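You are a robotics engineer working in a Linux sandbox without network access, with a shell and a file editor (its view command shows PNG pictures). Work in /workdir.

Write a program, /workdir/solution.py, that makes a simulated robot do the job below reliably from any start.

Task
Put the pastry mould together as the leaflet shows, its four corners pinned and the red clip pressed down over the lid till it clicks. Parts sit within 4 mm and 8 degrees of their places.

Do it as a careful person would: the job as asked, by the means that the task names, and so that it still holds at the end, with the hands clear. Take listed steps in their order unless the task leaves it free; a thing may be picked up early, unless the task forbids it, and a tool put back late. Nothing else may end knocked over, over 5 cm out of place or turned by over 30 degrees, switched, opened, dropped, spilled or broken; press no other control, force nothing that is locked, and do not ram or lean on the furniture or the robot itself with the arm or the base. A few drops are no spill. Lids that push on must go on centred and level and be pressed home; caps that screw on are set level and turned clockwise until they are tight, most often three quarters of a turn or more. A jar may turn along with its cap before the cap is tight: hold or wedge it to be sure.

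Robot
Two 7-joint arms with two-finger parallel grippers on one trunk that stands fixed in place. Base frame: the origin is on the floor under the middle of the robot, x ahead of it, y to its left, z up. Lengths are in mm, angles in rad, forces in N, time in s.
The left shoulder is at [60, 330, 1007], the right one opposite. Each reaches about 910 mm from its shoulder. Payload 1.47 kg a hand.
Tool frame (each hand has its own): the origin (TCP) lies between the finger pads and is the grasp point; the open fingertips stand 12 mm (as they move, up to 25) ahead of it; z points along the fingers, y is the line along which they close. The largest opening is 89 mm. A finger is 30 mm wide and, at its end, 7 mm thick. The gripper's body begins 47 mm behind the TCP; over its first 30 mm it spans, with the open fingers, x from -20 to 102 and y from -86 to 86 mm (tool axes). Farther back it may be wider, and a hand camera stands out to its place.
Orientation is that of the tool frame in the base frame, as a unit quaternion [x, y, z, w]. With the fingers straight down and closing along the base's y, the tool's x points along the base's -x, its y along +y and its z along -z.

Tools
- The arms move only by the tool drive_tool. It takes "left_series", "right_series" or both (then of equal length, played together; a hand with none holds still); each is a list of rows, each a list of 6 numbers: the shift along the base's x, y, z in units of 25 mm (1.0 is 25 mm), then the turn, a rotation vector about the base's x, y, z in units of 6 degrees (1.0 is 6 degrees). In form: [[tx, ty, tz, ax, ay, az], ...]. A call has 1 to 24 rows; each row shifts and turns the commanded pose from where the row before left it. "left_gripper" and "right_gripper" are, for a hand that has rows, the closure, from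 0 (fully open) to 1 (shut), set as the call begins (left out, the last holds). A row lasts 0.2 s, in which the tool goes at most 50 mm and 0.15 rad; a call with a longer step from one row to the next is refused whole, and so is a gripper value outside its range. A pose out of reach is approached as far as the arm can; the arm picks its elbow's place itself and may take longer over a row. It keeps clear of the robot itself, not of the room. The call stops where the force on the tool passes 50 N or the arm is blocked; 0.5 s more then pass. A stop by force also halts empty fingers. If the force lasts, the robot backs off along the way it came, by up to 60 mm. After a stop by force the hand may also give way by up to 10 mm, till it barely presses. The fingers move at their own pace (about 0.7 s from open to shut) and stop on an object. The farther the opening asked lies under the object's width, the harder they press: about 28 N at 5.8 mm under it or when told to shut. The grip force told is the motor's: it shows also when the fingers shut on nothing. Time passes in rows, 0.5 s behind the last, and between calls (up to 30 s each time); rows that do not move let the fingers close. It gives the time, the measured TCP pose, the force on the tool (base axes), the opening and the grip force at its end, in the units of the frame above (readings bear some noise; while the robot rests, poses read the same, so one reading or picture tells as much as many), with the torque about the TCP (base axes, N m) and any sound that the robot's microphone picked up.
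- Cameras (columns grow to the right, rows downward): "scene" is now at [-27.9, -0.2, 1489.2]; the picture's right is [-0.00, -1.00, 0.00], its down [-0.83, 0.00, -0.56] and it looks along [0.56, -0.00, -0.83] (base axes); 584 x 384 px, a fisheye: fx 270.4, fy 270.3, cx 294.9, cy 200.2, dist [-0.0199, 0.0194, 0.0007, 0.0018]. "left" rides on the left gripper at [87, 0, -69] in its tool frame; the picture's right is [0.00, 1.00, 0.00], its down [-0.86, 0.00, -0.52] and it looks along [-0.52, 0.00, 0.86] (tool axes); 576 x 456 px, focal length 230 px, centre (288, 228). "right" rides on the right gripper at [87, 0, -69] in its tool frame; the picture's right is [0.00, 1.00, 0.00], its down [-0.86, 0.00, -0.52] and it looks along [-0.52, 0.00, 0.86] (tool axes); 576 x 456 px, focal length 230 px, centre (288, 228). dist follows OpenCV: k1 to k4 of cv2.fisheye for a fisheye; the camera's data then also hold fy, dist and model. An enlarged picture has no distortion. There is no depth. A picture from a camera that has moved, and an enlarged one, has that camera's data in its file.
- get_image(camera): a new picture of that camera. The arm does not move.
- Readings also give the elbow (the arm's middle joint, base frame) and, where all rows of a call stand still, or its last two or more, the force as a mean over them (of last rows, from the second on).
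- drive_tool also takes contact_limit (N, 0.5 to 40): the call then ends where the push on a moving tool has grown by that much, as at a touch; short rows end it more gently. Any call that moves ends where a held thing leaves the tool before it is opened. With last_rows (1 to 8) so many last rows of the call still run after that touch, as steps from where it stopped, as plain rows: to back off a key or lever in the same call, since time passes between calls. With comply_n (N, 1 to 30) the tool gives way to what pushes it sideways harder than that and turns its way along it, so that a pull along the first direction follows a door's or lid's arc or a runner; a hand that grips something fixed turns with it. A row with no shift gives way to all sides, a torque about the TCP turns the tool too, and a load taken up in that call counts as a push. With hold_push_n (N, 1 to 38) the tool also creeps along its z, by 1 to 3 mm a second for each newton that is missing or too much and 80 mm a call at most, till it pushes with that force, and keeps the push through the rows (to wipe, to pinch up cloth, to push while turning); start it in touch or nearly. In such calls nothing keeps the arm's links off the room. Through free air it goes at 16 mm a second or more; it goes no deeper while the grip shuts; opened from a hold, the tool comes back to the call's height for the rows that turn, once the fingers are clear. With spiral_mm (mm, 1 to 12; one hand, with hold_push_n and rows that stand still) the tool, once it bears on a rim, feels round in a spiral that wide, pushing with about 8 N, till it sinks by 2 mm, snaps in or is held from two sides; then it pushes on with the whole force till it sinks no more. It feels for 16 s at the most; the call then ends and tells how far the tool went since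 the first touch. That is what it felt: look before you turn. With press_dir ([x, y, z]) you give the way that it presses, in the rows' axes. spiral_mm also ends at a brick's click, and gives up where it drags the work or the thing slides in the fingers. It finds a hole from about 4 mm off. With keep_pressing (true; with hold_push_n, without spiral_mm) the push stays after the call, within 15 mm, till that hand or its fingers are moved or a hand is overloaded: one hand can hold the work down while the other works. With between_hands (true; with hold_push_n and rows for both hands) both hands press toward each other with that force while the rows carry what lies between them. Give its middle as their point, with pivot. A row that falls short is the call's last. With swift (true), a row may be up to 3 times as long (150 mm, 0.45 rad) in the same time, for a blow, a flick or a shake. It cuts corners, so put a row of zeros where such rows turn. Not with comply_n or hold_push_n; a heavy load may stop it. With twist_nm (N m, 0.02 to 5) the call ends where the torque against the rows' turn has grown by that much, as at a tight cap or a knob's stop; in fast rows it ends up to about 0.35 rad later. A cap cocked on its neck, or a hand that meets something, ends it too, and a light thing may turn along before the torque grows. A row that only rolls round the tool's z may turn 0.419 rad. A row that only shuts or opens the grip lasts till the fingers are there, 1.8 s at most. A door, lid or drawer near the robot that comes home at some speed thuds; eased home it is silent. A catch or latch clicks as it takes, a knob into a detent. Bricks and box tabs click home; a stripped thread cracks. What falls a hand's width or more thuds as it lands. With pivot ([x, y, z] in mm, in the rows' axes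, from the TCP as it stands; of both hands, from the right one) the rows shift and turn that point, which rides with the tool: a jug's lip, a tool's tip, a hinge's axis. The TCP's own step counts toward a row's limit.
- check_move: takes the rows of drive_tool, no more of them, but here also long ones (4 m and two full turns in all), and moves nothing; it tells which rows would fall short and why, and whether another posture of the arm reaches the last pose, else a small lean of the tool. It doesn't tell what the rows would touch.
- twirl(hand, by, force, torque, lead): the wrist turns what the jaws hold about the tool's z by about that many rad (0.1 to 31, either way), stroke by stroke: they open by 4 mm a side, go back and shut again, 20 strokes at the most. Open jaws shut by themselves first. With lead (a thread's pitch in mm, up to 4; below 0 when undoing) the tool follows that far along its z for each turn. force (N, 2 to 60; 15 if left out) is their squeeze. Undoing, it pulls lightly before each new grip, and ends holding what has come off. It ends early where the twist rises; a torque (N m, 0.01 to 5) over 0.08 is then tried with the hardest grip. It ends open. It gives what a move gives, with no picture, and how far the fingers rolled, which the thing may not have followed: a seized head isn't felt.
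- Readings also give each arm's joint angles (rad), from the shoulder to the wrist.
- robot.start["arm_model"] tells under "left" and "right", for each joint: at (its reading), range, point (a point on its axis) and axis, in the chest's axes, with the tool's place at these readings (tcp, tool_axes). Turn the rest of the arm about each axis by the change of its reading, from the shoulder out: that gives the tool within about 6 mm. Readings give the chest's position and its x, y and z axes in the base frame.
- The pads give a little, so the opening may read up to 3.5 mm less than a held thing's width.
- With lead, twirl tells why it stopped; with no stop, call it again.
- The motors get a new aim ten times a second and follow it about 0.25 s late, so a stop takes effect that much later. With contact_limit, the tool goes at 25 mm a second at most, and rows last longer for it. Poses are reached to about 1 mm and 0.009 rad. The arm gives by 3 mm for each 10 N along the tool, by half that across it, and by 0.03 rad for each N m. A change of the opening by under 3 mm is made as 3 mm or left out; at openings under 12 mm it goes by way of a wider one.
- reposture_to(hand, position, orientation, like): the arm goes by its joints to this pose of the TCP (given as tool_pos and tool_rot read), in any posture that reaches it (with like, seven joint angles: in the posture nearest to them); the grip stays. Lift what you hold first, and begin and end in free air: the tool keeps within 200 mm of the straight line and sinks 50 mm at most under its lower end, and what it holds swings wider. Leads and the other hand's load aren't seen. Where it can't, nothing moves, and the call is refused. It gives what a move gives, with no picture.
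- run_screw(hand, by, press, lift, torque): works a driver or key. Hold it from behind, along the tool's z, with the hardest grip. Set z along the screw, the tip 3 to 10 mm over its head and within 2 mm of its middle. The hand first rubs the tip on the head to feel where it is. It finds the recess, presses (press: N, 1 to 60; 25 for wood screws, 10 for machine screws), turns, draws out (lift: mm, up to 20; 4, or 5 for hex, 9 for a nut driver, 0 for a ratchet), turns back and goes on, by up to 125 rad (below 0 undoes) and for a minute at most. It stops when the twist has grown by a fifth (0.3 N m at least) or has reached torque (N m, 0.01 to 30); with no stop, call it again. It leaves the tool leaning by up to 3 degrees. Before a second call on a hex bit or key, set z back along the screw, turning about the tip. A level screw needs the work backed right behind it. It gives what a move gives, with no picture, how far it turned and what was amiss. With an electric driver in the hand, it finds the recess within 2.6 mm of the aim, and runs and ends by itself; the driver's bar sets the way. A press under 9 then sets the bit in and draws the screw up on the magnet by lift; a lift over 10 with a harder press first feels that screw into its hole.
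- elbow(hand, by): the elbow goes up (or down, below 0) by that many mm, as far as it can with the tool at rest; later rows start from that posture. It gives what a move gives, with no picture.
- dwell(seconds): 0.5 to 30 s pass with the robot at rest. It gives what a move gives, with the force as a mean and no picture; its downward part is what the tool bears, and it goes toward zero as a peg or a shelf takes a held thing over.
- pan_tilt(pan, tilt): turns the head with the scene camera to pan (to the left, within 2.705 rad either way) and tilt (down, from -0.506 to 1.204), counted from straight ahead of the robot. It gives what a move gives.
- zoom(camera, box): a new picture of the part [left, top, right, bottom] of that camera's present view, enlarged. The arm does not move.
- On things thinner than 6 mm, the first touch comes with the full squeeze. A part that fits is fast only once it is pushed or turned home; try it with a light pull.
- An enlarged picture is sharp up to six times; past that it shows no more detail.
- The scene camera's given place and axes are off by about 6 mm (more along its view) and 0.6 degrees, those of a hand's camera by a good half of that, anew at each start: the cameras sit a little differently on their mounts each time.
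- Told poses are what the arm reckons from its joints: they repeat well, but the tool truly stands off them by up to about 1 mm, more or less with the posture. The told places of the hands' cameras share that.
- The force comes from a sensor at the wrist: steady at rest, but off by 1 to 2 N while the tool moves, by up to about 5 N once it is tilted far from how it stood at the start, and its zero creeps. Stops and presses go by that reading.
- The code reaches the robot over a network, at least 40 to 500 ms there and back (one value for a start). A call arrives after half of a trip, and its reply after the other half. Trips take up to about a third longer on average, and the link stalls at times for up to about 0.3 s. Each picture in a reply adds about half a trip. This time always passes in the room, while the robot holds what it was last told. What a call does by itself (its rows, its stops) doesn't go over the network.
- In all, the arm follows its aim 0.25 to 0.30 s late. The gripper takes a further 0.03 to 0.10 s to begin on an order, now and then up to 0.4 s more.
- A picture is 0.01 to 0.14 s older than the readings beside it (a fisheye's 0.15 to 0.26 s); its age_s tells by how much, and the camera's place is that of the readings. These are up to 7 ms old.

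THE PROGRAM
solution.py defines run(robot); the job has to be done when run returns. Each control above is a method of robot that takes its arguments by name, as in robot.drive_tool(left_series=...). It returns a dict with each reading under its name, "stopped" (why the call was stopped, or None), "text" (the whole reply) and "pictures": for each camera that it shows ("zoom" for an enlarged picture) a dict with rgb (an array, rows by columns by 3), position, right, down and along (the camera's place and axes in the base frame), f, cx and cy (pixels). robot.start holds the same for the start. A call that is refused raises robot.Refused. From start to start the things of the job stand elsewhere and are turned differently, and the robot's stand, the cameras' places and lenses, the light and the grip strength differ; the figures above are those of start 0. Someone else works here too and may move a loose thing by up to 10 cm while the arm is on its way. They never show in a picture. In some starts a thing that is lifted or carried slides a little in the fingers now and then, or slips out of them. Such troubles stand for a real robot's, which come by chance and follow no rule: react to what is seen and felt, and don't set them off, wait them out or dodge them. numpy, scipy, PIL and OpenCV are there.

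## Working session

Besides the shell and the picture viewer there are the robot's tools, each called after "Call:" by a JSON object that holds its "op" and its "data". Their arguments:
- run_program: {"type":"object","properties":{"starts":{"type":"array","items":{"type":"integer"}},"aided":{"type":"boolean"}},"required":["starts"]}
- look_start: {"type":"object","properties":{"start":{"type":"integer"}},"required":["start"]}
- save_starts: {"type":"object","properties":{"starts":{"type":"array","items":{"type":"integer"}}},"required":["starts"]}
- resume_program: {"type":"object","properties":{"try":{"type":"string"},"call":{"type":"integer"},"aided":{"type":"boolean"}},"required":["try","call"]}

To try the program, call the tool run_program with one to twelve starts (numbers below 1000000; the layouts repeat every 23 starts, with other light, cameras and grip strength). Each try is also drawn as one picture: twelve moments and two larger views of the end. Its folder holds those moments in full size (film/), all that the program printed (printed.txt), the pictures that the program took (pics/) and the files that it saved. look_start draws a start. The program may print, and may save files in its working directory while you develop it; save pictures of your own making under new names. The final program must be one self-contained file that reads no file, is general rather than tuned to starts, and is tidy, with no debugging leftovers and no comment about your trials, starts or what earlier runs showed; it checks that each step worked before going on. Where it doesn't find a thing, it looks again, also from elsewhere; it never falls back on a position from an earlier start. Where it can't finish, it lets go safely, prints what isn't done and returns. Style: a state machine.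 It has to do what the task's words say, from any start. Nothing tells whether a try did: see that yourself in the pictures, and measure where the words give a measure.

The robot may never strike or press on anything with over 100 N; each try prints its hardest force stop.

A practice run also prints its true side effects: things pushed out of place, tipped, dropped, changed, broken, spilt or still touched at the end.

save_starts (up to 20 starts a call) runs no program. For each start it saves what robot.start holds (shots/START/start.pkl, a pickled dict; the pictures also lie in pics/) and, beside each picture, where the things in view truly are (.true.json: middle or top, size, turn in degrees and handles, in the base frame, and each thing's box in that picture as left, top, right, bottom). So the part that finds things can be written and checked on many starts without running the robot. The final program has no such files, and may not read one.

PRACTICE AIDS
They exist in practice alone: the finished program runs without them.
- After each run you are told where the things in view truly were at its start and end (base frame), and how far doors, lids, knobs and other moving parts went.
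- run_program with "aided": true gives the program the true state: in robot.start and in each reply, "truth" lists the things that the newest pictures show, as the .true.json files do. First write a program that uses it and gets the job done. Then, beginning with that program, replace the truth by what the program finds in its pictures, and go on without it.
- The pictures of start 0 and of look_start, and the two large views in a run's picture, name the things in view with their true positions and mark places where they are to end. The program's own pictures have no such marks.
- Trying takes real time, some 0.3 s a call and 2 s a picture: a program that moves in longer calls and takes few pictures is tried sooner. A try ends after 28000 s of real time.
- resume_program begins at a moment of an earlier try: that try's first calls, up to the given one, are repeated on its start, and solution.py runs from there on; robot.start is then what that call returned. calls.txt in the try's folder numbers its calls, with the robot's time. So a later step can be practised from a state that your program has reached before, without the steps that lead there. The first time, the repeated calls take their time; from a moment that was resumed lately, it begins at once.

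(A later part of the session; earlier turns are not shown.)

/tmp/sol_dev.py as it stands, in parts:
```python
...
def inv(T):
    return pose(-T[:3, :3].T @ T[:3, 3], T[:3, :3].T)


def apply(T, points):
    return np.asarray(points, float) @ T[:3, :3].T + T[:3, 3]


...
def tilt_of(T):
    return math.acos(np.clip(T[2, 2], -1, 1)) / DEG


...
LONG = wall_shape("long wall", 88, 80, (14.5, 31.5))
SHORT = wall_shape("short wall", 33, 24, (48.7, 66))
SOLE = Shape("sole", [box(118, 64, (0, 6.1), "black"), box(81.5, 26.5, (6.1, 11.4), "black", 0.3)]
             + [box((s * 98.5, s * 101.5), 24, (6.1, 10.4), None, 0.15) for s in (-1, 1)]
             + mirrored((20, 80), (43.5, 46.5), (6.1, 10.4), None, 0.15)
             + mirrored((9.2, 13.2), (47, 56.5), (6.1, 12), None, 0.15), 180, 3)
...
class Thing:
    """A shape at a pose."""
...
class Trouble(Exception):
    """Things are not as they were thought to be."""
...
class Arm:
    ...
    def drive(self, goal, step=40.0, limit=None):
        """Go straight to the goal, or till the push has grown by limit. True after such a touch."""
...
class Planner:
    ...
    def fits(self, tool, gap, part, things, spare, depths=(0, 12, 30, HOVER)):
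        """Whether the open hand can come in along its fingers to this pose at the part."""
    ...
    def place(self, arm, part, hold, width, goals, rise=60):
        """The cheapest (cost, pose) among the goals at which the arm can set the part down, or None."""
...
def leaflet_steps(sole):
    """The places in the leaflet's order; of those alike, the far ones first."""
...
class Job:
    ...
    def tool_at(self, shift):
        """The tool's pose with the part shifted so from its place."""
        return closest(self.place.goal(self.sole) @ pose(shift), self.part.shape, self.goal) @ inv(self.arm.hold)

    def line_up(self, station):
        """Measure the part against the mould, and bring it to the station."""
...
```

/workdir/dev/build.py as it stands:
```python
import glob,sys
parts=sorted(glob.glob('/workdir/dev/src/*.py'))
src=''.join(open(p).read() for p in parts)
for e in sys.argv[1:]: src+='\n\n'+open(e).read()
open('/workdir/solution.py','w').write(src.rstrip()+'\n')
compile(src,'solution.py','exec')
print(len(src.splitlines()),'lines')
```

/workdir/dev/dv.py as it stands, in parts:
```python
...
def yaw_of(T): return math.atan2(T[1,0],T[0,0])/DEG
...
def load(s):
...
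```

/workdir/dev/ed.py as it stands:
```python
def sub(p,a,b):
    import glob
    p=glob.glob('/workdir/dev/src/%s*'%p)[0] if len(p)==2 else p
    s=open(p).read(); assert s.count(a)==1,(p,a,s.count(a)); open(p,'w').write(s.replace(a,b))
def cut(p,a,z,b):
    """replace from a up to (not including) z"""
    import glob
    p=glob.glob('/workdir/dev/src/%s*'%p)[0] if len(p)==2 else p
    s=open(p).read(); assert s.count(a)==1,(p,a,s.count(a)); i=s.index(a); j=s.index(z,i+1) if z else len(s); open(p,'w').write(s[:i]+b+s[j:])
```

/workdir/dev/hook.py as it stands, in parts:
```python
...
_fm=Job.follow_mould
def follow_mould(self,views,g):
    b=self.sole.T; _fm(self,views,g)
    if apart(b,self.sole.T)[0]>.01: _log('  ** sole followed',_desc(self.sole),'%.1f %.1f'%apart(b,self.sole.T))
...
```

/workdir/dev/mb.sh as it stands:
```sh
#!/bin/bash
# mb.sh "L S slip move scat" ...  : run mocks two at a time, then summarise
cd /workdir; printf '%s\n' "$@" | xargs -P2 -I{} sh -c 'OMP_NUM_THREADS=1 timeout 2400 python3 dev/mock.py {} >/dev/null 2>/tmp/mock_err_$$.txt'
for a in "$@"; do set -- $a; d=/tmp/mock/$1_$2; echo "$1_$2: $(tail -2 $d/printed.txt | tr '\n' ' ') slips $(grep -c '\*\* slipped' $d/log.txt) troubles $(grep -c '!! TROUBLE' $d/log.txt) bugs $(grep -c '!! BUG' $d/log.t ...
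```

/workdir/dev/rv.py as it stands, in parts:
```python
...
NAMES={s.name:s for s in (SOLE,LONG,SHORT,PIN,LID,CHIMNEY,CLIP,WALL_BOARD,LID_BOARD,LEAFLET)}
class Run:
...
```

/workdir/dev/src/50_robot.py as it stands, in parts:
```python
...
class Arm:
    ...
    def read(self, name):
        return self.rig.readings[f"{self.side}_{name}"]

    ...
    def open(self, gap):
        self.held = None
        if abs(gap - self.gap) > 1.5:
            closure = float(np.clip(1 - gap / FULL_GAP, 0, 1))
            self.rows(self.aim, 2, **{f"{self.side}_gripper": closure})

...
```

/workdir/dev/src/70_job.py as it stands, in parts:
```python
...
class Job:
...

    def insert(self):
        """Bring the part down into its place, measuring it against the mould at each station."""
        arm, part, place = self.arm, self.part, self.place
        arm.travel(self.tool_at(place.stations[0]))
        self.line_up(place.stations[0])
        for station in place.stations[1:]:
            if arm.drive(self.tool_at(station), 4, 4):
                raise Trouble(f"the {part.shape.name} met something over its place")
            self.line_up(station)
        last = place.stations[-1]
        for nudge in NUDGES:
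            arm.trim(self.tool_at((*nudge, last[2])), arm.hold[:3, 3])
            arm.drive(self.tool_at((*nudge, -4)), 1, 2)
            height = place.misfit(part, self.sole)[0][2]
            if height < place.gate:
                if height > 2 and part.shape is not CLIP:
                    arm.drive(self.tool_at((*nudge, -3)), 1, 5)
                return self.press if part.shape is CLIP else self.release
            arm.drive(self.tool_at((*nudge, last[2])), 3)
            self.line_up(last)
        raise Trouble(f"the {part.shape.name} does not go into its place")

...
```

```bash
cd /workdir; grep -n "met something over" -B12 runs/027_start46/log.txt | cut -c1-190 | head -16;  grep -n "met something over" -B7 runs/027_start81/log.txt | cut -c1-190 | head -12; grep -c "met something over" runs/02[3-7]*/printed.txt | grep -v ":0"
```

```text
201-== carry #191 short wall
202-== insert #191 short wall
203-     #192 312s drive r n1  [629.2, -22.4, 901.0] F [1.0, 0.1, 0.9] gap 2.8 
204-     REFUSED reposture_to [0.23, 0.72, 0.03, 1.34, 0.79, 1.27, 2.74] [0.55, -0.04, -0.0, 2.11, 0.0, 1.07, -2.6]
205-     #193 316s repos r n0  [531.6, -46.8, 932.3] F [0.5, 0.1, 0.0] gap 2.8 
206-     #194 319s repos r n0  [449.3, -94.6, 960.5] F [0.5, 0.1, 0.2] gap 2.8 
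207-     #195 320s drive r n2  [448.7, -94.8, 917.1] F [0.6, 0.3, 0.3] gap 2.8 
208-  gauge #197 d [ 2.2  0.3 -0. ] [0.1 0.3 0.2] m 0.63 sole 0.53 [  2.2   4.1 100.1] wob [-0.1 -0.4 -0.   0.4 -0.1 -0.2] [-0.  -0.   0.1  0.1 -0.1 -0. ]
209-     #198 323s drive r n1 {'contact_limit': 4} [451.1, -94.8, 917.6] F [0.4, 0.2, 0.3] gap 2.8 
210-  gauge #200 d [ 0.2 -0.1 -0.2] [-0.   0.1 -0.1] m 0.63 sole 0.54 [  0.    4.2 100.8] wob [-0.1 -0.3  0.1  0.2 -0.2 -0.2] [-0.  -0.1  0.1  0.1 -0.1 -0. ]
211-     #201 326s drive r n1 {'contact_limit': 4} [450.9, -94.9, 917.1] F [0.4, 0.1, 0.2] gap 2.8 
212-     #202 332s drive r n23 {'contact_limit': 4} [451.3, -94.9, 825.8] F [0.3, 0.2, 0.9] gap 2.8 TOUCH
213:!! TROUBLE the short wall met something over its place
251-     #241 447s repos l n0  [249.5, 639.9, 1050.0] F [0.2, 0.1, 1.6] gap 76.8 
252-== carry #241 short wall
253-== insert #241 short wall
254-     #242 451s drive r n16  [441.5, 94.9, 915.5] F [-0.2, -0.3, -0.7] gap 2.9 
255-  gauge #244 d [-1.5 -1.3  0.2] [ 0.1 -0.2  0.5] m 0.57 sole 0.53 [-1.1  4.8 99.8] wob [ 0.2 -0.1 -0.1  0.4  0.2  0. ] [ 0.  -0.   0.1  0.   0.1 -0.1]
256-     #245 455s drive r n1 {'contact_limit': 4} [442.4, 93.7, 915.2] F [-0.3, -0.2, -0.4] gap 2.9 
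257-     #246 460s drive r n23 {'contact_limit': 4} [442.7, 93.6, 845.7] F [-0.7, -0.3, 0.9] gap 2.9 TOUCH
258:!! TROUBLE the short wall met something over its place
runs/023_start3000/printed.txt:1
runs/024_start3004/printed.txt:1
runs/026_start43/printed.txt:1
runs/027_start46/printed.txt:1
runs/027_start81/printed.txt:1
```

```bash
cd /workdir; cat > /tmp/a.py <<'E'
exec(open('/workdir/dev/dv.py').read()); exec(open('/workdir/dev/rv.py').read())
for d,n in(('027_start46',200),('027_start81',244)):
    r=Run(d); f=[f for f in r.fits if f[1]==n and f[0]=='gauge'][0]; things=[Thing(NAMES[a],T) for a,T in f[3]]
    sole=next(t for t in things if t.shape is SOLE)
    for t in things:
        if t.shape in(LONG,SHORT) and np.linalg.norm((t.centre-sole.centre)[:2])<110:
            T=inv(sole.T)@t.T; print(d,t.shape.name,T[:3,3],'yaw %.1f tilt %.1f'%(yaw_of(T),tilt_of(T)))
    f=[f for f in r.fits if f[1]>n and f[0]=='stock'][0]; things=[Thing(NAMES[a],T) for a,T in f[3]]
    for t in things:
        if t.shape in(LONG,SHORT) and np.linalg.norm((t.centre-sole.centre)[:2])<110:
            T=inv(sole.T)@t.T; print('   after',t.shape.name,T[:3,3],'yaw %.1f tilt %.1f'%(yaw_of(T),tilt_of(T)))
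E
OMP_NUM_THREADS=1 python3 /tmp/a.py; sed -n 213,222p runs/027_start46/log.txt | cut -c1-150; grep -n "def drive" -A42 dev/src/50_robot.py
```

```text
027_start46 long wall [ 0.89 34.74  6.94] yaw 0.0 tilt 0.1
027_start46 long wall [  0.3  -35.01   6.82] yaw -179.9 tilt 0.2
027_start46 short wall [-89.8   -0.13   6.98] yaw 90.0 tilt 0.2
027_start46 short wall [ 94.18  -0.25 107.75] yaw -90.1 tilt 0.4
   after long wall [ 0.99 34.79  6.87] yaw -0.1 tilt 0.2
   after long wall [  0.45 -35.24   6.85] yaw 180.0 tilt 0.2
   after short wall [-89.58  -0.01   7.01] yaw 89.9 tilt 0.3
027_start81 long wall [ 0.91 35.58  6.96] yaw -0.2 tilt 0.1
027_start81 long wall [  1.54 -33.97   6.96] yaw 180.0 tilt 0.2
027_start81 short wall [-89.75   0.48   6.99] yaw 90.2 tilt 0.2
027_start81 short wall [ 95.08   1.16 106.8 ] yaw -90.6 tilt 0.5
   after long wall [ 0.94 35.66  6.96] yaw -0.2 tilt 0.1
   after long wall [  1.57 -34.19   6.95] yaw 179.8 tilt 0.3
   after short wall [-89.7    0.62   6.96] yaw 90.2 tilt 0.2
!! TROUBLE the short wall met something over its place
== recover #202 short wall
== put_away #202 short wall
     #203 336s drive r n17 {'contact_limit': 4} [451.5, -95.1, 851.6] F [0.6, 0.2, 0.1] gap 2.8 
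     #204 338s drive r n2  [451.0, -94.9, 905.4] F [0.6, 0.3, -0.2] gap 2.8 
     #205 343s drive r n24  [341.0, -12.5, 895.1] F [0.6, 0.1, 0.1] gap 2.8 
     #206 349s drive r n24  [336.4, 155.2, 895.1] F [0.5, 0.3, 0.0] gap 2.8 
     #207 352s drive r n14  [377.8, 242.7, 839.9] F [0.7, 0.1, -0.1] gap 2.8 
     #208 354s drive r n3 {'contact_limit': 3} [377.7, 242.5, 825.2] F [0.7, 0.2, 0.3] gap 2.8 
     #209 356s drive r n17 {'contact_limit': 3} [377.6, 242.8, 813.7] F [0.3, -0.2, 1.1] gap 2.8 TOUCH
169:    def drive(self, goal, step=40.0, limit=None):
170-        """Go straight to the goal, or till the push has grown by limit. True after such a touch."""
171-        if max(apart(goal, self.aim)) < 0.01:
172-            return False
173-        options = {"contact_limit": limit} if limit else {}
174-        for _ in range(2):
175-            off, turned = apart(goal, self.aim)
176-            count = max(1, math.ceil(max(off / step, turned / min(7, 1.5 * step))))
177-            if self.rows(goal, count, **options):
178-                return True
179-            if apart(goal, self.T)[0] < 5:
180-                return False
181-        raise Trouble(f"the {self.side} arm does not get to where it should")
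182-
183-    def trim(self, goal, point):
184-        """Take up what the point, which rides with the tool, is left beside its place at the goal."""
185-        for _ in range(2):
186-            error = (apply(goal, point) - apply(self.T, point)) * (1, 1, 0)
187-            if np.linalg.norm(error) > 0.45:
188-                self.aim = shifted(goal, -error)
189-                self.rows(goal, 1)
190-
191-    def feel(self, goal, slow=8.0, limit=5.0):
192-        """Go to the goal, the last stretch slowly. True if a touch came first."""
193-        way = goal[:3, 3] - self.aim[:3, 3]
194-        if np.linalg.norm(way) > slow + 3 and self.drive(shifted(goal, -slow * unit(way)), 5, limit):
195-            return True
196-        return self.drive(goal, 1.5, limit)
197-
198-    def push_down(self, force):
199-        """Press down with this force for a moment. True if that made something click."""
200-        self.rows(self.aim, 8, hold_push_n=force, press_dir=[0, 0, -1])
201-        self.aim = self.T
202-        return any(sound in self.rig.readings["text"] for sound in ("click", "snap"))
203-
204-    def open(self, gap):
205-        self.held = None
206-        if abs(gap - self.gap) > 1.5:
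207-            closure = float(np.clip(1 - gap / FULL_GAP, 0, 1))
208-            self.rows(self.aim, 2, **{f"{self.side}_gripper": closure})
209-
210-    def seize(self, thing, grip):
211-        """Shut on the thing; a wrong opening means that it is not what was caught."""
```

```bash
cd /workdir; cat > /tmp/e.py <<'E'
exec(open('/workdir/dev/ed.py').read())
sub('70','''    def insert(self):
''','''    def descend(self, above, station):
        """Go down from one station to the next; after a touch, go back and measure again."""
        for _ in range(2):
            touched = self.arm.drive(self.tool_at(station), 4, 4)
            if touched:
                self.arm.drive(self.tool_at(above), 4, 4)
            self.line_up(above if touched else station)
            if not touched:
                return
        raise Trouble(f"the {self.part.shape.name} met something over its place")

    def insert(self):
''')
cut('70','        for station in place.stations[1:]:','        last = place','''        for above, station in zip(place.stations, place.stations[1:]):
            self.descend(above, station)
''')
E
python3 /tmp/e.py; python3 dev/build.py dev/hook.py; SOLEMOVE=0.02 dev/mb.sh "6 101 0.05" "9 102 0.05"
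```

```text
2597 lines
6_101: TypeError: follow_mould() takes 3 positional arguments but 5 were given MOCK seated 0/12 calls 92 37s  slips 0 troubles 0 bugs 1 coll 2 wrong 0 reach 0 follow 0/0 drop 0
9_102: TypeError: follow_mould() takes 3 positional arguments but 5 were given MOCK seated 0/12 calls 92 38s  slips 0 troubles 0 bugs 1 coll 2 wrong 0 reach 0 follow 0/0 drop 0
```

```bash
cd /workdir; sed -i 's/^def follow_mould(self,views,g):/def follow_mould(self,views,*g):/; s/b=self.sole.T; _fm(self,views,g)/b=self.sole.T; _fm(self,views,*g)/' dev/hook.py; grep COLLISION /tmp/mock/6_101/log.txt /tmp/mock/9_102/log.txt | cut -c1-160; python3 dev/build.py dev/hook.py; SOLEMOVE=0.02 timeout 570 dev/mb.sh "6 101 0.05" "9 102 0.05"
```

```text
/tmp/mock/6_101/log.txt:  ** COLLISION 1.0
/tmp/mock/6_101/log.txt:  ** COLLISION 0.9
/tmp/mock/9_102/log.txt:  ** COLLISION 1.0
/tmp/mock/9_102/log.txt:  ** COLLISION 0.8
2597 lines
6_101: The mould is put together. MOCK seated 12/12 calls 579 264s  slips 0 troubles 2 bugs 0 coll 4 wrong 2 reach 0 follow 3/3 drop 0
9_102: The mould is put together. MOCK seated 12/12 calls 403 167s  slips 0 troubles 0 bugs 0 coll 3 wrong 0 reach 0 follow 0/0 drop 0
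```

```bash
cd /workdir; grep -n "WRONG\|sole moved\|sole followed\|TROUBLE" /tmp/mock/6_101/log.txt | cut -c1-170; cp -r dev/src backup/src_028; python3 dev/build.py; cp solution.py backup/solution_028.py; python3 dev/build.py dev/hook.py
```

```text
313:  ** sole moved sole [514.   59.4 746. ] yaw 92.1 tilt 0.0
324:!! TROUBLE the sole has left its place
344:  ** sole moved sole [515.6  65.2 746. ] yaw 93.3 tilt 0.0
346:  ** sole followed sole [513.9  65.6 743.8] yaw 92.3 tilt 0.0 50.8 2.1
399:  ** sole moved sole [520.8  58.5 746. ] yaw 93.1 tilt 0.0
400:  ** sole followed sole [515.5  65.4 743.8] yaw 93.5 tilt 0.0 1.7 1.2
408:  ** WRONG corner pin [480.0, -34.0, 797.0] -177 0 <> pin [480.1 -33.6 789.6] yaw -177.7 tilt 0.0
409:  ** WRONG corner pin [551.0, 164.0, 797.0] -177 0 <> pin [555.6 165.8 789.6] yaw 2.3 tilt 0.0
417:!! TROUBLE the pin is not where it was
424:  ** sole followed sole [520.8  58.7 743.8] yaw 93.3 tilt 0.0 8.5 0.2
2447 lines
2597 lines
```

Call:
{"op": "run_program", "data": {"starts": [48,105,107,108,109,110,94,112]}}

```text
start 48: the program ran to its end; ended at 998 s after 529 calls; force stops 0; side effects: none; picture: runs/028_start48/film.png
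truly, at the start (base frame, mm): mould sole middle [640.0, -5.0, 746.0], turned -90.0 degrees; long mould wall middle [757.0, 293.0, 787.0], turned -91.0 degrees; short mould wall middle [623.0, 218.0, 787.0], turned -49.0 degrees; long mould wall middle [649.0, 399.0, 787.0], turned -76.0 degrees; short mould wall middle [730.0, 99.0, 751.0], turned -174.0 degrees; corner pin middle [665.0, -197.0, 792.0], turned -90.0 degrees; corner pin middle [665.0, -242.0, 792.0], turned -90.0 degrees; corner pin middle [665.0, -287.0, 792.0], turned -90.0 degrees; corner pin middle [665.0, -332.0, 792.0], turned -90.0 degrees; mould lid middle [748.0, -295.0, 763.0], turned -90.0 degrees; pastry chimney middle [771.0, -175.0, 770.0], turned -112.0 degrees; pastry chimney middle [570.0, -260.0, 770.0], turned 135.0 degrees; lid clip middle [605.0, -380.0, 805.0], turned -90.0 degrees; mould wall board middle [659.0, 295.0, 746.0], turned -91.0 degrees
truly, at the end (base frame, mm): mould sole middle [440.0, 0.0, 746.0], turned -90.0 degrees; long mould wall middle [477.0, 1.0, 782.0], turned -90.0 degrees; short mould wall middle [437.0, 93.0, 782.0], turned 0.0 degrees; long mould wall middle [401.0, 0.0, 782.0], turned 90.0 degrees; short mould wall middle [437.0, -93.0, 782.0], turned -179.0 degrees; corner pin middle [479.0, -96.0, 797.0], turned 93.0 degrees; corner pin middle [479.0, 97.0, 797.0], turned 90.0 degrees; corner pin middle [397.0, -97.0, 797.0], turned -136.0 degrees; corner pin middle [396.0, 97.0, 797.0], turned 135.0 degrees; mould lid middle [440.0, 1.0, 822.0], turned -90.0 degrees; pastry chimney middle [440.0, 61.0, 824.0], turned 82.0 degrees; pastry chimney middle [440.0, -59.0, 824.0], turned 159.0 degrees; lid clip middle [440.0, 0.0, 800.0],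 turned -90.0 degrees
Looking again: the lid slipped out of the right hand.
Looking again: the right hand did not close rightly on the chimney.
The mould is put together.

start 105: the program ran to its end; ended at 1168 s after 632 calls; force stops 0; side effects: none; picture: runs/028_start105/film.png
truly, at the start (base frame, mm): mould sole middle [599.0, 149.0, 746.0], turned -89.0 degrees; long mould wall middle [733.0, 370.0, 787.0], turned 85.0 degrees; short mould wall middle [573.0, 599.0, 753.0], turned 131.0 degrees; long mould wall middle [624.0, 453.0, 787.0], turned -85.0 degrees; short mould wall middle [809.0, 534.0, 748.0], turned -99.0 degrees; corner pin middle [615.0, -47.0, 792.0], turned -90.0 degrees; corner pin middle [615.0, -92.0, 792.0], turned -90.0 degrees; corner pin middle [615.0, -137.0, 792.0], turned -90.0 degrees; corner pin middle [615.0, -182.0, 792.0], turned -90.0 degrees; mould lid middle [698.0, -145.0, 763.0], turned -90.0 degrees; pastry chimney middle [540.0, -50.0, 770.0], turned -90.0 degrees; pastry chimney middle [567.0, -176.0, 770.0], turned 126.0 degrees; lid clip middle [555.0, -230.0, 805.0], turned -90.0 degrees; mould lid board middle [610.0, -145.0, 762.0], turned -90.0 degrees; mould wall board middle [631.0, 440.0, 746.0], turned -80.0 degrees; mould leaflet middle [882.0, -69.0, 873.0], turned -95.0 degrees
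truly, at the end (base frame, mm): mould sole middle [381.0, 2.0, 746.0], turned -90.0 degrees; long mould wall middle [418.0, 1.0, 782.0], turned -90.0 degrees; short mould wall middle [380.0, -91.0, 782.0], turned -179.0 degrees; long mould wall middle [343.0, 2.0, 782.0], turned 90.0 degrees; short mould wall middle [381.0, 95.0, 782.0], turned -1.0 degrees; corner pin middle [423.0, 97.0, 797.0], turned 91.0 degrees; corner pin middle [422.0, -94.0, 797.0], turned 89.0 degrees; corner pin middle [339.0, -95.0, 797.0], turned -135.0 degrees; corner pin middle [341.0, 99.0, 797.0], turned 80.0 degrees; mould lid middle [381.0, 3.0, 822.0], turned 90.0 degrees; pastry chimney middle [381.0, -57.0, 824.0], turned 90.0 degrees; pastry chimney middle [382.0, 63.0, 824.0], turned -54.0 degrees; lid clip middle [381.0, 2.0, 800.0], turned 89.0 degrees
Looking again: the sole slipped out of the left hand.
Looking again: the short wall slipped out of the left hand.
Looking again: the short wall slipped out of the left hand.
Looking again: the short wall slipped out of the left hand.
The mould is put together.

start 107: the program ran to its end; ended at 723 s after 416 calls; force stops 0; side effects: none; picture: runs/028_start107/film.png
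truly, at the start (base frame, mm): mould sole middle [590.0, 45.0, 746.0], turned -90.0 degrees; long mould wall middle [755.0, 338.0, 787.0], turned -90.0 degrees; short mould wall middle [549.0, 315.0, 787.0], turned 113.0 degrees; long mould wall middle [700.0, 388.0, 787.0], turned 92.0 degrees; short mould wall middle [538.0, 423.0, 787.0], turned 11.0 degrees; corner pin middle [615.0, -147.0, 792.0], turned -90.0 degrees; corner pin middle [615.0, -192.0, 792.0], turned -90.0 degrees; corner pin middle [615.0, -237.0, 792.0], turned -90.0 degrees; corner pin middle [615.0, -282.0, 792.0], turned -90.0 degrees; mould lid middle [698.0, -245.0, 763.0], turned -90.0 degrees; pastry chimney middle [569.0, -386.0, 758.0], turned 97.0 degrees; pastry chimney middle [566.0, -265.0, 770.0], turned 121.0 degrees; lid clip middle [555.0, -330.0, 805.0], turned -90.0 degrees; mould lid board middle [610.0, -245.0, 762.0], turned -90.0 degrees; mould wall board middle [622.0, 331.0, 746.0], turned -85.0 degrees
truly, at the end (base frame, mm): mould sole middle [420.0, 39.0, 746.0], turned -90.0 degrees; long mould wall middle [459.0, 39.0, 782.0], turned -90.0 degrees; short mould wall middle [421.0, 131.0, 782.0], turned 0.0 degrees; long mould wall middle [383.0, 39.0, 782.0], turned 90.0 degrees; short mould wall middle [422.0, -54.0, 782.0], turned 180.0 degrees; corner pin middle [463.0, 135.0, 797.0], turned -134.0 degrees; corner pin middle [463.0, -59.0, 797.0], turned 136.0 degrees; corner pin middle [380.0, 135.0, 797.0], turned -90.0 degrees; corner pin middle [381.0, -58.0, 797.0], turned -90.0 degrees; mould lid middle [422.0, 38.0, 822.0], turned -90.0 degrees; pastry chimney middle [422.0, -22.0, 824.0], turned 97.0 degrees; pastry chimney middle [422.0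, 98.0, 824.0], turned 120.0 degrees; lid clip middle [420.0, 39.0, 800.0], turned 90.0 degrees
The mould is put together.

start 108: the program ran to its end; ended at 865 s after 455 calls; force stops 0; side effects: none; picture: runs/028_start108/film.png
truly, at the start (base frame, mm): mould sole middle [606.0, 77.0, 746.0], turned -87.0 degrees; long mould wall middle [736.0, 260.0, 787.0], turned 97.0 degrees; short mould wall middle [533.0, 348.0, 787.0], turned 116.0 degrees; long mould wall middle [617.0, 369.0, 787.0], turned 88.0 degrees; short mould wall middle [747.0, 427.0, 787.0], turned 91.0 degrees; corner pin middle [615.0, -147.0, 792.0], turned -90.0 degrees; corner pin middle [615.0, -192.0, 792.0], turned -90.0 degrees; corner pin middle [615.0, -237.0, 792.0], turned -90.0 degrees; corner pin middle [615.0, -282.0, 792.0], turned -90.0 degrees; mould lid middle [698.0, -245.0, 763.0], turned -90.0 degrees; pastry chimney middle [729.0, -102.0, 758.0], turned 172.0 degrees; pastry chimney middle [550.0, -276.0, 770.0], turned 19.0 degrees; lid clip middle [555.0, -330.0, 805.0], turned -90.0 degrees; mould lid board middle [610.0, -245.0, 762.0], turned -90.0 degrees
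truly, at the end (base frame, mm): mould sole middle [419.0, 41.0, 746.0], turned -90.0 degrees; long mould wall middle [457.0, 41.0, 782.0], turned -89.0 degrees; short mould wall middle [418.0, 134.0, 782.0], turned 0.0 degrees; long mould wall middle [382.0, 41.0, 782.0], turned 91.0 degrees; short mould wall middle [421.0, -52.0, 782.0], turned -179.0 degrees; corner pin middle [462.0, -55.0, 797.0], turned -46.0 degrees; corner pin middle [459.0, 138.0, 797.0], turned 90.0 degrees; corner pin middle [380.0, -57.0, 797.0], turned 90.0 degrees; corner pin middle [376.0, 138.0, 797.0], turned 135.0 degrees; mould lid middle [420.0, 42.0, 822.0], turned 91.0 degrees; pastry chimney middle [420.0, 102.0, 824.0], turned 22.0 degrees; pastry chimney middle [421.0, -18.0, 824.0], turned -161.0 degrees; lid clip middle [420.0, 41.0, 800.0], turned 90.0 degrees
Looking again: the mould seems to have been disturbed.
The mould is put together.

start 109: the program ran to its end; ended at 980 s after 566 calls; force stops 0; side effects: none; picture: runs/028_start109/film.png
truly, at the start (base frame, mm): mould sole middle [690.0, 145.0, 746.0], turned -90.0 degrees; long mould wall middle [807.0, 506.0, 787.0], turned 66.0 degrees; short mould wall middle [766.0, 245.0, 751.0], turned 173.0 degrees; long mould wall middle [603.0, 409.0, 787.0], turned 22.0 degrees; short mould wall middle [644.0, 521.0, 787.0], turned 128.0 degrees; corner pin middle [715.0, -47.0, 792.0], turned -90.0 degrees; corner pin middle [715.0, -92.0, 792.0], turned -90.0 degrees; corner pin middle [715.0, -137.0, 792.0], turned -90.0 degrees; corner pin middle [715.0, -182.0, 792.0], turned -90.0 degrees; mould lid middle [780.0, -35.0, 763.0], turned -86.0 degrees; pastry chimney middle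 [641.0, -159.0, 770.0], turned -70.0 degrees; pastry chimney middle [625.0, -101.0, 770.0], turned -134.0 degrees; lid clip middle [655.0, -230.0, 805.0], turned -90.0 degrees; mould lid board middle [710.0, -145.0, 762.0], turned -90.0 degrees; mould wall board middle [710.0, 435.0, 746.0], turned -90.0 degrees
truly, at the end (base frame, mm): mould sole middle [480.0, 0.0, 746.0], turned -90.0 degrees; long mould wall middle [442.0, 0.0, 782.0], turned 89.0 degrees; short mould wall middle [478.0, -92.0, 782.0], turned -180.0 degrees; long mould wall middle [518.0, 1.0, 782.0], turned -90.0 degrees; short mould wall middle [481.0, 93.0, 782.0], turned 0.0 degrees; corner pin middle [522.0, 97.0, 797.0], turned 92.0 degrees; corner pin middle [520.0, -95.0, 797.0], turned -89.0 degrees; corner pin middle [439.0, 97.0, 797.0], turned -90.0 degrees; corner pin middle [436.0, -96.0, 797.0], turned -126.0 degrees; mould lid middle [480.0, 0.0, 822.0], turned 90.0 degrees; pastry chimney middle [480.0, 59.0, 824.0], turned -71.0 degrees; pastry chimney middle [481.0, -59.0, 824.0], turned -135.0 degrees; lid clip middle [480.0, 0.0, 800.0], turned -90.0 degrees
Looking again: the hand met something on its way to the short wall.
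Looking again: the long wall slipped out of the left hand.
The mould is put together.

start 110: the program ran to its end; ended at 822 s after 456 calls; force stops 0; side effects: none; picture: runs/028_start110/film.png
truly, at the start (base frame, mm): mould sole middle [602.0, 197.0, 746.0], turned -91.0 degrees; long mould wall middle [746.0, 513.0, 787.0], turned -71.0 degrees; short mould wall middle [629.0, 595.0, 787.0], turned 133.0 degrees; long mould wall middle [665.0, 393.0, 787.0], turned -99.0 degrees; short mould wall middle [527.0, 546.0, 787.0], turned -67.0 degrees; corner pin middle [615.0, 3.0, 792.0], turned -90.0 degrees; corner pin middle [615.0, -42.0, 792.0], turned -90.0 degrees; corner pin middle [615.0, -87.0, 792.0], turned -90.0 degrees; corner pin middle [615.0, -132.0, 792.0], turned -90.0 degrees; mould lid middle [698.0, -95.0, 763.0], turned -90.0 degrees; pastry chimney middle [540.0, 0.0, 770.0], turned -90.0 degrees; pastry chimney middle [567.0, -65.0, 770.0], turned -21.0 degrees; lid clip middle [555.0, -180.0, 805.0], turned -90.0 degrees; mould lid board middle [610.0, -95.0, 762.0], turned -90.0 degrees; mould leaflet middle [871.0, 20.0, 873.0], turned -88.0 degrees
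truly, at the end (base frame, mm): mould sole middle [389.0, -2.0, 746.0], turned -90.0 degrees; long mould wall middle [351.0, -2.0, 782.0], turned 90.0 degrees; short mould wall middle [390.0, 91.0, 782.0], turned 0.0 degrees; long mould wall middle [427.0, -1.0, 782.0], turned -90.0 degrees; short mould wall middle [387.0, -94.0, 782.0], turned -180.0 degrees; corner pin middle [432.0, 96.0, 797.0], turned -135.0 degrees; corner pin middle [349.0, 95.0, 797.0], turned -90.0 degrees; corner pin middle [429.0, -98.0, 797.0], turned -90.0 degrees; corner pin middle [345.0, -98.0, 797.0], turned -136.0 degrees; mould lid middle [389.0, -3.0, 822.0], turned -90.0 degrees; pastry chimney middle [390.0, -63.0, 824.0], turned -91.0 degrees; pastry chimney middle [389.0, 57.0, 824.0], turned -21.0 degrees; lid clip middle [389.0, -2.0, 800.0], turned -89.0 degrees
The mould is put together.

start 94: the program ran to its end; ended at 878 s after 483 calls; force stops 0; side effects: none; picture: runs/028_start94/film.png
truly, at the start (base frame, mm): mould sole middle [640.0, -5.0, 746.0], turned -90.0 degrees; long mould wall middle [757.0, 293.0, 787.0], turned -91.0 degrees; short mould wall middle [623.0, 218.0, 787.0], turned -49.0 degrees; long mould wall middle [649.0, 399.0, 787.0], turned -76.0 degrees; short mould wall middle [730.0, 99.0, 751.0], turned -174.0 degrees; corner pin middle [665.0, -197.0, 792.0], turned -90.0 degrees; corner pin middle [665.0, -242.0, 792.0], turned -90.0 degrees; corner pin middle [665.0, -287.0, 792.0], turned -90.0 degrees; corner pin middle [665.0, -332.0, 792.0], turned -90.0 degrees; mould lid middle [748.0, -295.0, 763.0], turned -90.0 degrees; pastry chimney middle [771.0, -175.0, 770.0], turned -112.0 degrees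; pastry chimney middle [570.0, -260.0, 770.0], turned 135.0 degrees; lid clip middle [605.0, -380.0, 805.0], turned -90.0 degrees; mould lid board middle [660.0, -295.0, 762.0], turned -90.0 degrees
truly, at the end (base frame, mm): mould sole middle [440.0, 1.0, 746.0], turned -90.0 degrees; long mould wall middle [478.0, 0.0, 782.0], turned -90.0 degrees; short mould wall middle [439.0, 93.0, 782.0], turned 0.0 degrees; long mould wall middle [402.0, 0.0, 782.0], turned 90.0 degrees; short mould wall middle [439.0, -92.0, 782.0], turned -180.0 degrees; corner pin middle [481.0, 97.0, 797.0], turned -90.0 degrees; corner pin middle [481.0, -96.0, 797.0], turned -90.0 degrees; corner pin middle [398.0, 98.0, 797.0], turned 135.0 degrees; corner pin middle [398.0, -97.0, 797.0], turned -91.0 degrees; mould lid middle [440.0, 1.0, 823.0], turned -90.0 degrees; pastry chimney middle [441.0, 62.0, 824.0], turned -98.0 degrees; pastry chimney middle [441.0, -59.0, 824.0], turned 135.0 degrees; lid clip middle [440.0, 1.0, 800.0], turned 91.0 degrees
The mould is put together.

start 112: the program ran to its end; ended at 701 s after 405 calls; force stops 0; side effects: none; picture: runs/028_start112/film.png
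truly, at the start (base frame, mm): mould sole middle [694.0, 47.0, 746.0], turned -89.0 degrees; long mould wall middle [824.0, 351.0, 787.0], turned -81.0 degrees; short mould wall middle [628.0, 329.0, 787.0], turned -175.0 degrees; long mould wall middle [760.0, 255.0, 787.0], turned 116.0 degrees; short mould wall middle [626.0, 448.0, 787.0], turned -67.0 degrees; corner pin middle [720.0, -159.0, 792.0], turned -90.0 degrees; corner pin middle [720.0, -204.0, 792.0], turned -90.0 degrees; corner pin middle [720.0, -249.0, 792.0], turned -90.0 degrees; corner pin middle [720.0, -294.0, 792.0], turned -90.0 degrees; mould lid middle [803.0, -258.0, 763.0], turned -90.0 degrees; pastry chimney middle [700.0, -117.0, 758.0], turned -73.0 degrees; pastry chimney middle [658.0, -291.0, 770.0], turned 131.0 degrees; lid clip middle [660.0, -342.0, 805.0], turned -90.0 degrees
truly, at the end (base frame, mm): mould sole middle [479.0, 2.0, 746.0], turned -90.0 degrees; long mould wall middle [441.0, 2.0, 782.0], turned 89.0 degrees; short mould wall middle [480.0, 94.0, 782.0], turned 0.0 degrees; long mould wall middle [516.0, 2.0, 782.0], turned -91.0 degrees; short mould wall middle [476.0, -91.0, 782.0], turned -179.0 degrees; corner pin middle [521.0, 98.0, 797.0], turned -134.0 degrees; corner pin middle [518.0, -94.0, 797.0], turned -89.0 degrees; corner pin middle [438.0, 98.0, 797.0], turned -90.0 degrees; corner pin middle [435.0, -95.0, 797.0], turned -135.0 degrees; mould lid middle [479.0, 2.0, 822.0], turned -90.0 degrees; pastry chimney middle [479.0, 62.0, 824.0], turned -73.0 degrees; pastry chimney middle [478.0, -58.0, 824.0], turned 132.0 degrees; lid clip middle [479.0, 2.0, 800.0], turned -90.0 degrees
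The mould is put together.
```

```bash
cd /workdir; for s in 48 105 107 108 109 110 94 112; do echo "$s: $(grep '  final' runs/028_start$s/log.txt | awk '{$1="";print}' | sed -E 's/\] [0-9.e-]+$/]/; s/ wall//; s/ +/ /g' | tr -d '\n')"; done
```

```text
48:  long [-0.4 0.3 0.1] long [0.5 0.4 0.1] short [ 2.3 0.8 -0.1] short [-1.8 0.7 -0. ] pin [ 0.1 -0.8 0. ] pin [0. 0.2 0.2] pin [-0.5 -0.4 -0. ] pin [ 1.1 0.2 -0.1] lid [ 0.4 -0.4 0.4] clip [ 0. -0.1 -0. ] chimney [0.1 0.2 0.6] chimney [1. 0.1 0.5]
105:  long [0.2 0.5 0. ] long [ 0.4 -0.1 -0. ] short [-0. 0.4 -0.2] short [ 0.9 0.2 -0. ] pin [-0. -0. -0.1] pin [-0. -0.2 -0. ] pin [ 0.3 -0.3 0.1] pin [ 0.7 -0.5 -0. ] lid [ 0.9 -1.1 0.1] clip [ 0.1 -0.2 -0.1] chimney [-0.2 0.3 0.3] chimney [0.3 0.1 0.1]
107:  long [-0. 1.2 -0. ] long [ 0.1 -0.4 0.1] short [ 1.2 0.6 -0.1] short [-2.2 0.3 0.1] pin [ 0.6 0.3 -0. ] pin [ 1.2 0.4 -0. ] pin [-0. -0.1 -0.1] pin [ 0.4 0.2 -0.1] lid [0.1 1.6 0.1] clip [-0.1 0.1 -0.2] chimney [-0.1 0.2 0.4] chimney [0.3 0. 0.4]
108:  long [-0.4 0.1 0.1] long [0.3 0.1 0. ] short [-0.8 0.4 -0.1] short [-0.4 0.3 -0.1] pin [-0.2 0.3 -0.1] pin [0. 0.9 0. ] pin [-0.1 0.3 -0.1] pin [-0.2 0.6 -0. ] lid [-1.2 0.9 0. ] clip [-0.1 -0. -0.2] chimney [-0.2 -0.2 0.3] chimney [-0.1 0.3 0.3]
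109:  long [-0.8 0.4 0.1] long [0.4 0.6 0.1] short [ 1.5 -0.2 0.1] short [ 1.3 0.6 -0.1] pin [-0.3 -0.1 0.1] pin [-0.8 -0.7 -0.1] pin [-0.7 -0.3 0. ] pin [0.7 0. 0.1] lid [-0.5 -0.8 0.2] clip [ 0.1 0.2 -0. ] chimney [0.9 0.1 0.6] chimney [-0.3 0.2 0.6]
110:  long [-0.7 0.8 0.1] long [ 0.3 -0.1 0. ] short [ 1.6 -0.1 -0. ] short [ 1.5 0.5 -0.1] pin [0.2 0.1 0.2] pin [-0. 0.1 0. ] pin [-0.4 -0.1 0. ] pin [ 0.5 -0.4 -0.1] lid [-0.9 -0.6 -0. ] clip [-0.2 -0.5 -0. ] chimney [-0.6 -0. 0.4] chimney [-0.2 0.5 0.5]
94:  long [1.2 0.9 0. ] long [-0.5 0.4 -0.1] short [0.7 1.2 0. ] short [-0. 0. -0.] pin [ 0.8 -1.2 -0.1] pin [-0.3 0.2 -0.2] pin [-0.2 0.7 -0.1] pin [ 0.2 -0.3 -0.1] lid [-0. -0.6 0.1] clip [-0.3 -0.4 -0.3] chimney [-0.7 -0.2 0.1] chimney [ 1.3 -0.7 0. ]
112:  long [-0.1 0.5 0. ] long [-0.6 -0.4 0.1] short [ 0.9 -0.2 -0.1] short [1.5 0. 0.2] pin [-0.3 -0.2 0.1] pin [-0.8 0.1 0.1] pin [-0.3 -0.4 0. ] pin [0.3 0.1 0.1] lid [-0.1 0.8 0.2] clip [-0.1 0.3 0.1] chimney [-0.2 -0.2 0.5] chimney [ 0.3 -0.6 0.6]
```

```bash
cd /workdir; cat > dev/trace.py <<'E'
# trace.py RUN: how the walls stand on the sole over time (sole frame)
exec(open('/workdir/dev/dv.py').read()); exec(open('/workdir/dev/rv.py').read())
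for d in sys.argv[1:]:
    r=Run(d); last=None; print(d)
    log=open(r.d+'/log.txt').read().split('\n'); ev=[(int(l.split()[2][1:]),l.split()[1]+' '+' '.join(l.split()[3:])) for l in log if l.startswith('== ')]
    for f in r.fits:
        if f[0] not in('gauge','release'): continue
        things=[Thing(NAMES[a],T) for a,T in f[3]]; sole=next(t for t in things if t.shape is SOLE)
        row=[]
        for t in things:
            T=inv(sole.T)@t.T
            if t.shape is SHORT and abs(abs(T[0,3])-90)<4 and abs(T[1,3])<8 and T[2,3]<9: row.append((np.sign(T[0,3]),T[1,3]))
        row=np.array([v for _,v in sorted(row)])
        if len(row) and (last is None or len(last)!=len(row) or abs(row-last).max()>.7):
            print('  ',f[1],f[0],[e for n,e in ev if n<=f[1]-1][-1],row.round(1)); last=row
E
OMP_NUM_THREADS=1 python3 dev/trace.py 028_start48 028_start112 028_start108 028_start109 028_start110
```

```text
028_start48
   213 release release short wall [1.2]
   241 release release short wall [1.3 0.1]
   273 release release pin [2.6 0.3]
   345 gauge insert pin [1.3 0.5]
   402 gauge insert lid [2.2 1.6]
   434 gauge insert clip [1.4 1.3]
   488 gauge insert chimney [2.8 1.8]
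   508 gauge insert chimney [1.5 1.6]
   512 gauge insert chimney [0.7 1.8]
028_start112
   155 release release short wall [1.]
   182 release release short wall [ 1.1 -1.3]
   198 gauge insert pin [ 1.8 -0.4]
   223 gauge insert pin [ 0.9 -0.9]
   240 release release pin [ 0.6 -2.1]
   255 gauge insert pin [ 1.5 -1.5]
   281 gauge insert pin [ 0.4 -1.6]
   367 gauge insert chimney [ 1.5 -0.9]
   386 gauge insert chimney [ 0.5 -1.7]
028_start108
   165 release release short wall [-1.1]
   200 release release short wall [-1.   0.1]
028_start109
   299 release release short wall [0.9]
   329 release release short wall [ 0.8 -0.6]
   406 gauge insert pin [1.9 0.1]
   410 gauge insert pin [0.6 0. ]
   418 release release pin [ 1.4 -1.2]
   490 gauge insert clip [ 0.5 -1.2]
028_start110
   195 release release short wall [1.1]
   223 release release short wall [ 1.8 -0.8]
   250 release release pin [ 1.9 -1.6]
   262 gauge insert pin [ 0.6 -1.8]
   291 gauge insert pin [ 1.6 -1.9]
   308 release release pin [ 1.6 -1. ]
   367 release release lid [ 0.6 -0.9]
   379 gauge insert clip [ 2.3 -1. ]
   384 gauge insert clip [ 1.2 -1.1]
```

```bash
cd /workdir; for s in 48 105 107 108 109 110 94 112; do awk -v s=$s '/^== insert .*short wall/{on=1} on&&/gauge/{g=$0} on&&/drive/{h=$4} on&&/height short/{ht=$0} on&&/misfit/{sub(/ wob.*/,"",g); sub(/.*sole [0-9.]+/,"",g); sub(/.*wall/,"",ht); sub(/\].*/,"]",$0); print s,h,"gauge",g,"reck",ht,$0; on=0}' runs/028_start$s/log.txt; done; grep -n "def let_go" -A16 dev/src/50_robot.py
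```

```text
48 l gauge  [-0.3  0.9  6.8] reck  [-0.1  0.5 -0. ]   misfit [ 1.3  0.3 -0. ]
48 l gauge  [0.2 0.6 7. ] reck  [ 0.6  0.1 -0.3]   misfit [-0.1 -0.2 -0.1]
105 r gauge  [0.3 1.3 6.9] reck  [-0.4 -0.9  1.9]   misfit [ 0.5 -0.7  0. ]
105 l gauge  [0.3 0.6 7.9] reck  [ 0.3 -0.5 -0.7]   misfit [ 0.  -0.4 -0. ]
107 l gauge  [0.1 0.2 6.1] reck  [ 0.3  0.  -0.3]   misfit [ 0.5  0.2 -0.1]
107 l gauge  [-0.1 -0.3  5.6] reck  [-0.1  0.3  0.4]   misfit [-1.   0.3  0. ]
108 l gauge  [-0.3  0.3  7.2] reck  [-0.   0.1 -1.1]   misfit [-1.   0.2  0. ]
108 l gauge  [-0.4  0.8  7.4] reck  [-0.2 -0.  -0.9]   misfit [-0.2 -0.4 -0. ]
109 r gauge  [-0.3  0.6  6.6] reck  [-0.  -0.4  0.2]   misfit [ 0.9 -0.5  0. ]
109 l gauge  [0.4 0.6 7.6] reck  [ 0.5  0.6 -0.1]   misfit [ 0.5  0.2 -0. ]
110 l gauge  [-0.5  0.9  7.8] reck  [ 0.5 -0.2 -0.8]   misfit [ 1.2 -0.2 -0. ]
110 l gauge  [0.4 0.7 5.8] reck  [0.6 0.4 0.2]   misfit [0.8 0.5 0. ]
94 l gauge  [-0.3  0.4  7.2] reck  [-0.8  0.5 -0. ]   misfit [0.5 0.5 0.1]
94 l gauge  [0.3 0.8 6.1] reck  [-0.1  0.1 -0.1]   misfit [-0.7 -0.1  0. ]
112 l gauge  [0.5 0.  6.9] reck  [0.4 0.4 0.9]   misfit [ 1.   0.2 -0. ]
112 l gauge  [-0.9  0.3  7.8] reck  [-0.2  0.4 -0.4]   misfit [1.3 0.2 0.1]
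226:    def let_go(self):
227-        self.open(self.width + RELEASE)
228-        self.draw_back()
229-
230-    def obstacles(self):
231-        return [thing for thing in self.rig.things if thing is not self.held] + self.rig.other(self).body()
232-
233-    def extent(self):
234-        """Points on the hand and its load, in the tool frame, and their margins."""
235-        hand = hand_shape(round(self.gap))
236-        load = apply(self.hold, self.held.shape.skin[::3]) if self.held else np.zeros((0, 3))
237-        return np.concatenate([hand.skin, load]), np.concatenate([hand.margin, np.zeros(len(load))])
238-
239-    def leeway(self, tools, floor=0):
240-        """The least room to spare, for the hand and its load, at each of the tool poses."""
241-        things, (skin, margin) = self.obstacles(), self.extent()
242-        ways = (apply(tool, skin) for tool in tools)
```

```bash
cd /workdir; cat > dev/fin.py <<'E'
# fin.py GLOB...: measured end offsets from the nominal places, worst per kind
exec(open('/workdir/dev/dv.py').read()); exec(open('/workdir/dev/rv.py').read())
A={}
for g in sys.argv[1:]:
  for d in sorted(glob.glob('/workdir/runs/'+g)):
    if not os.path.exists(d+'/fits.pkl') or 'put together' not in open(d+'/printed.txt').read(): continue
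    f=pickle.load(open(d+'/fits.pkl','rb'))[-1]; things=[Thing(NAMES[a],T) for a,T in f[3]]; sole=next(t for t in things if t.shape is SOLE)
    for p in leaflet_steps(sole):
        c=apply(sole.T@p.seat,p.shape.centre); A.setdefault(p.shape.name,[]).append(min(np.linalg.norm(t.centre-c) for t in things if t.shape is p.shape))
for k,v in A.items(): v=np.sort(v); print(k,len(v),'rms %.2f'%np.sqrt((v**2).mean()),v[-8:].round(1))
E
OMP_NUM_THREADS=1 python3 dev/fin.py '02[0-8]_*'
```

```text
long wall 68 rms 0.89 [1.4 1.5 1.5 1.5 1.6 1.7 2.  2.3]
short wall 68 rms 1.39 [2.  2.2 2.3 2.3 2.4 2.4 2.4 2.6]
pin 136 rms 160.04 [350.8 355.7 395.5 396.2 397.9 398.1 414.5 467.9]
lid 34 rms 246.49 [391.  416.5 430.1 430.6 432.7 501.7 503.5 519.9]
clip 34 rms 226.87 [374.2 408.6 408.6 409.7 410.9 475.9 477.6 479.3]
chimney 68 rms 186.43 [369.3 379.3 380.7 403.3 409.9 411.8 442.  494.6]
```

```bash
cd /workdir; sed -i 's/v=np.sort(v);/v=np.sort(v); v=v[v<20];/' dev/fin.py; OMP_NUM_THREADS=1 python3 dev/fin.py '02[0-8]_*'; OMP_NUM_THREADS=1 python3 dev/fin.py '02[78]_*'
```

```text
long wall 68 rms 0.89 [1.4 1.5 1.5 1.5 1.6 1.7 2.  2.3]
short wall 68 rms 1.39 [2.  2.2 2.3 2.3 2.4 2.4 2.4 2.6]
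pin 100 rms 1.50 [2.3 2.3 2.4 2.5 2.6 2.7 2.8 2.8]
lid 23 rms 1.44 [1.5 1.6 1.6 1.7 2.  2.3 2.3 2.7]
clip 23 rms 0.39 [0.4 0.4 0.5 0.5 0.5 0.5 0.6 1. ]
chimney 46 rms 1.73 [2.2 2.4 2.4 2.5 2.7 2.8 3.  3.1]
long wall 26 rms 0.80 [0.8 0.9 0.9 1.1 1.2 1.5 1.5 1.7]
short wall 26 rms 1.36 [1.5 1.6 1.6 1.6 2.  2.2 2.4 2.4]
pin 52 rms 1.38 [1.9 1.9 1.9 2.  2.  2.1 2.1 2.3]
lid 13 rms 1.25 [1.  1.  1.4 1.5 1.5 1.6 1.6 2. ]
clip 13 rms 0.35 [0.2 0.2 0.3 0.3 0.5 0.5 0.5 0.6]
chimney 26 rms 1.51 [1.8 1.9 1.9 2.  2.  2.2 2.2 2.4]
```

```bash
cd /workdir; grep -B9 -A1 "did not close" runs/028_start48/log.txt | cut -c1-170; grep "found chimney" runs/028_start48/log.txt; grep -B9 "hand met" runs/028_start109/log.txt | cut -c1-170;  grep -B4 "disturbed" runs/028_start108/log.txt | cut -c1-170
```

```text
     #445 838s drive r n2  [439.6, 1.5, 931.1] F [1.0, 0.6, -0.2] gap 47.4 
     #446 843s repos r n0  [570.3, -260.4, 868.8] F [1.0, 0.3, -0.1] gap 47.4 
  confirm chimney [ 569.5 -260.9  769.6] yaw 0.0 tilt 0.0 moved 0.7 0.0 0.52 0.6010636149666326
== grasp #448 chimney
     #449 845s drive r n1  [570.3, -260.7, 842.8] F [1.1, 0.4, 0.1] gap 47.4 
     #450 847s drive r n8 {'contact_limit': 5.0} [569.7, -260.7, 803.9] F [0.8, 0.3, 0.4] gap 47.4 
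     #451 849s drive r n4 {'contact_limit': 5.0} [569.9, -260.6, 798.2] F [0.6, 0.2, 0.1] gap 47.4 
     #452 850s drive r n2  [569.9, -260.6, 798.2] F [0.7, 0.1, 0.2] gap 0.0 
     #453 851s drive r n2  [569.9, -260.6, 798.2] F [0.7, 0.3, 0.4] gap 10.7 
!! TROUBLE the right hand did not close rightly on the chimney
== recover #453 chimney
  found chimney [ 771.3 -175.3  770. ] yaw -0.0 tilt 0.0 0.57
  found chimney [ 569.7 -260.4  770. ] yaw -0.0 tilt 0.0 0.57
  found chimney [ 554.2 -300.   763.9] yaw 69.0 tilt 86.0 0.61
     #73 152s repos l n0  [730.4, 267.0, 895.3] F [0.1, 0.1, -0.3] gap 30.8 
     #75 157s repos l n0  [772.7, 227.5, 899.7] F [0.2, -0.1, 0.1] gap 30.8 
     #77 159s drive l n2  [772.8, 227.5, 899.7] F [0.2, 0.0, 0.4] gap 26.0 
     #78 162s repos l n0  [796.3, 232.9, 875.8] F [0.5, 0.0, 0.4] gap 26.0 
     #79 164s drive l n1  [797.6, 232.9, 841.3] F [0.4, 0.0, 0.4] gap 26.0 
  confirm short wall [766.5 245.7 751.4] yaw 172.7 tilt 81.1 moved 0.1 0.2 0.5 0.7303200777283346
== grasp #81 short wall
     #82 167s drive l n1  [800.7, 229.0, 814.3] F [0.3, -0.4, 0.2] gap 26.0 
     #83 169s drive l n8 {'contact_limit': 5.0} [806.4, 223.2, 781.7] F [0.6, -0.1, 0.4] gap 26.0 TOUCH
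!! TROUBLE the hand met something on its way to the short wall
== release #287 pin
     #288 524s drive r n2  [379.5, -57.6, 843.6] F [0.5, 0.2, -0.2] gap 22.1 
     #289 526s drive r n6  [379.1, -61.0, 913.6] F [0.9, 0.5, -0.7] gap 22.1 
  watch pin [455.7 -49.4 795.9] yaw -179.7 tilt 0.8 [-5.9  6.3 -0.1] [ 5.6 -5.8 -0. ] 0.2627276304268365 m 0.30 AMISS
!! TROUBLE the mould seems to have been disturbed
```

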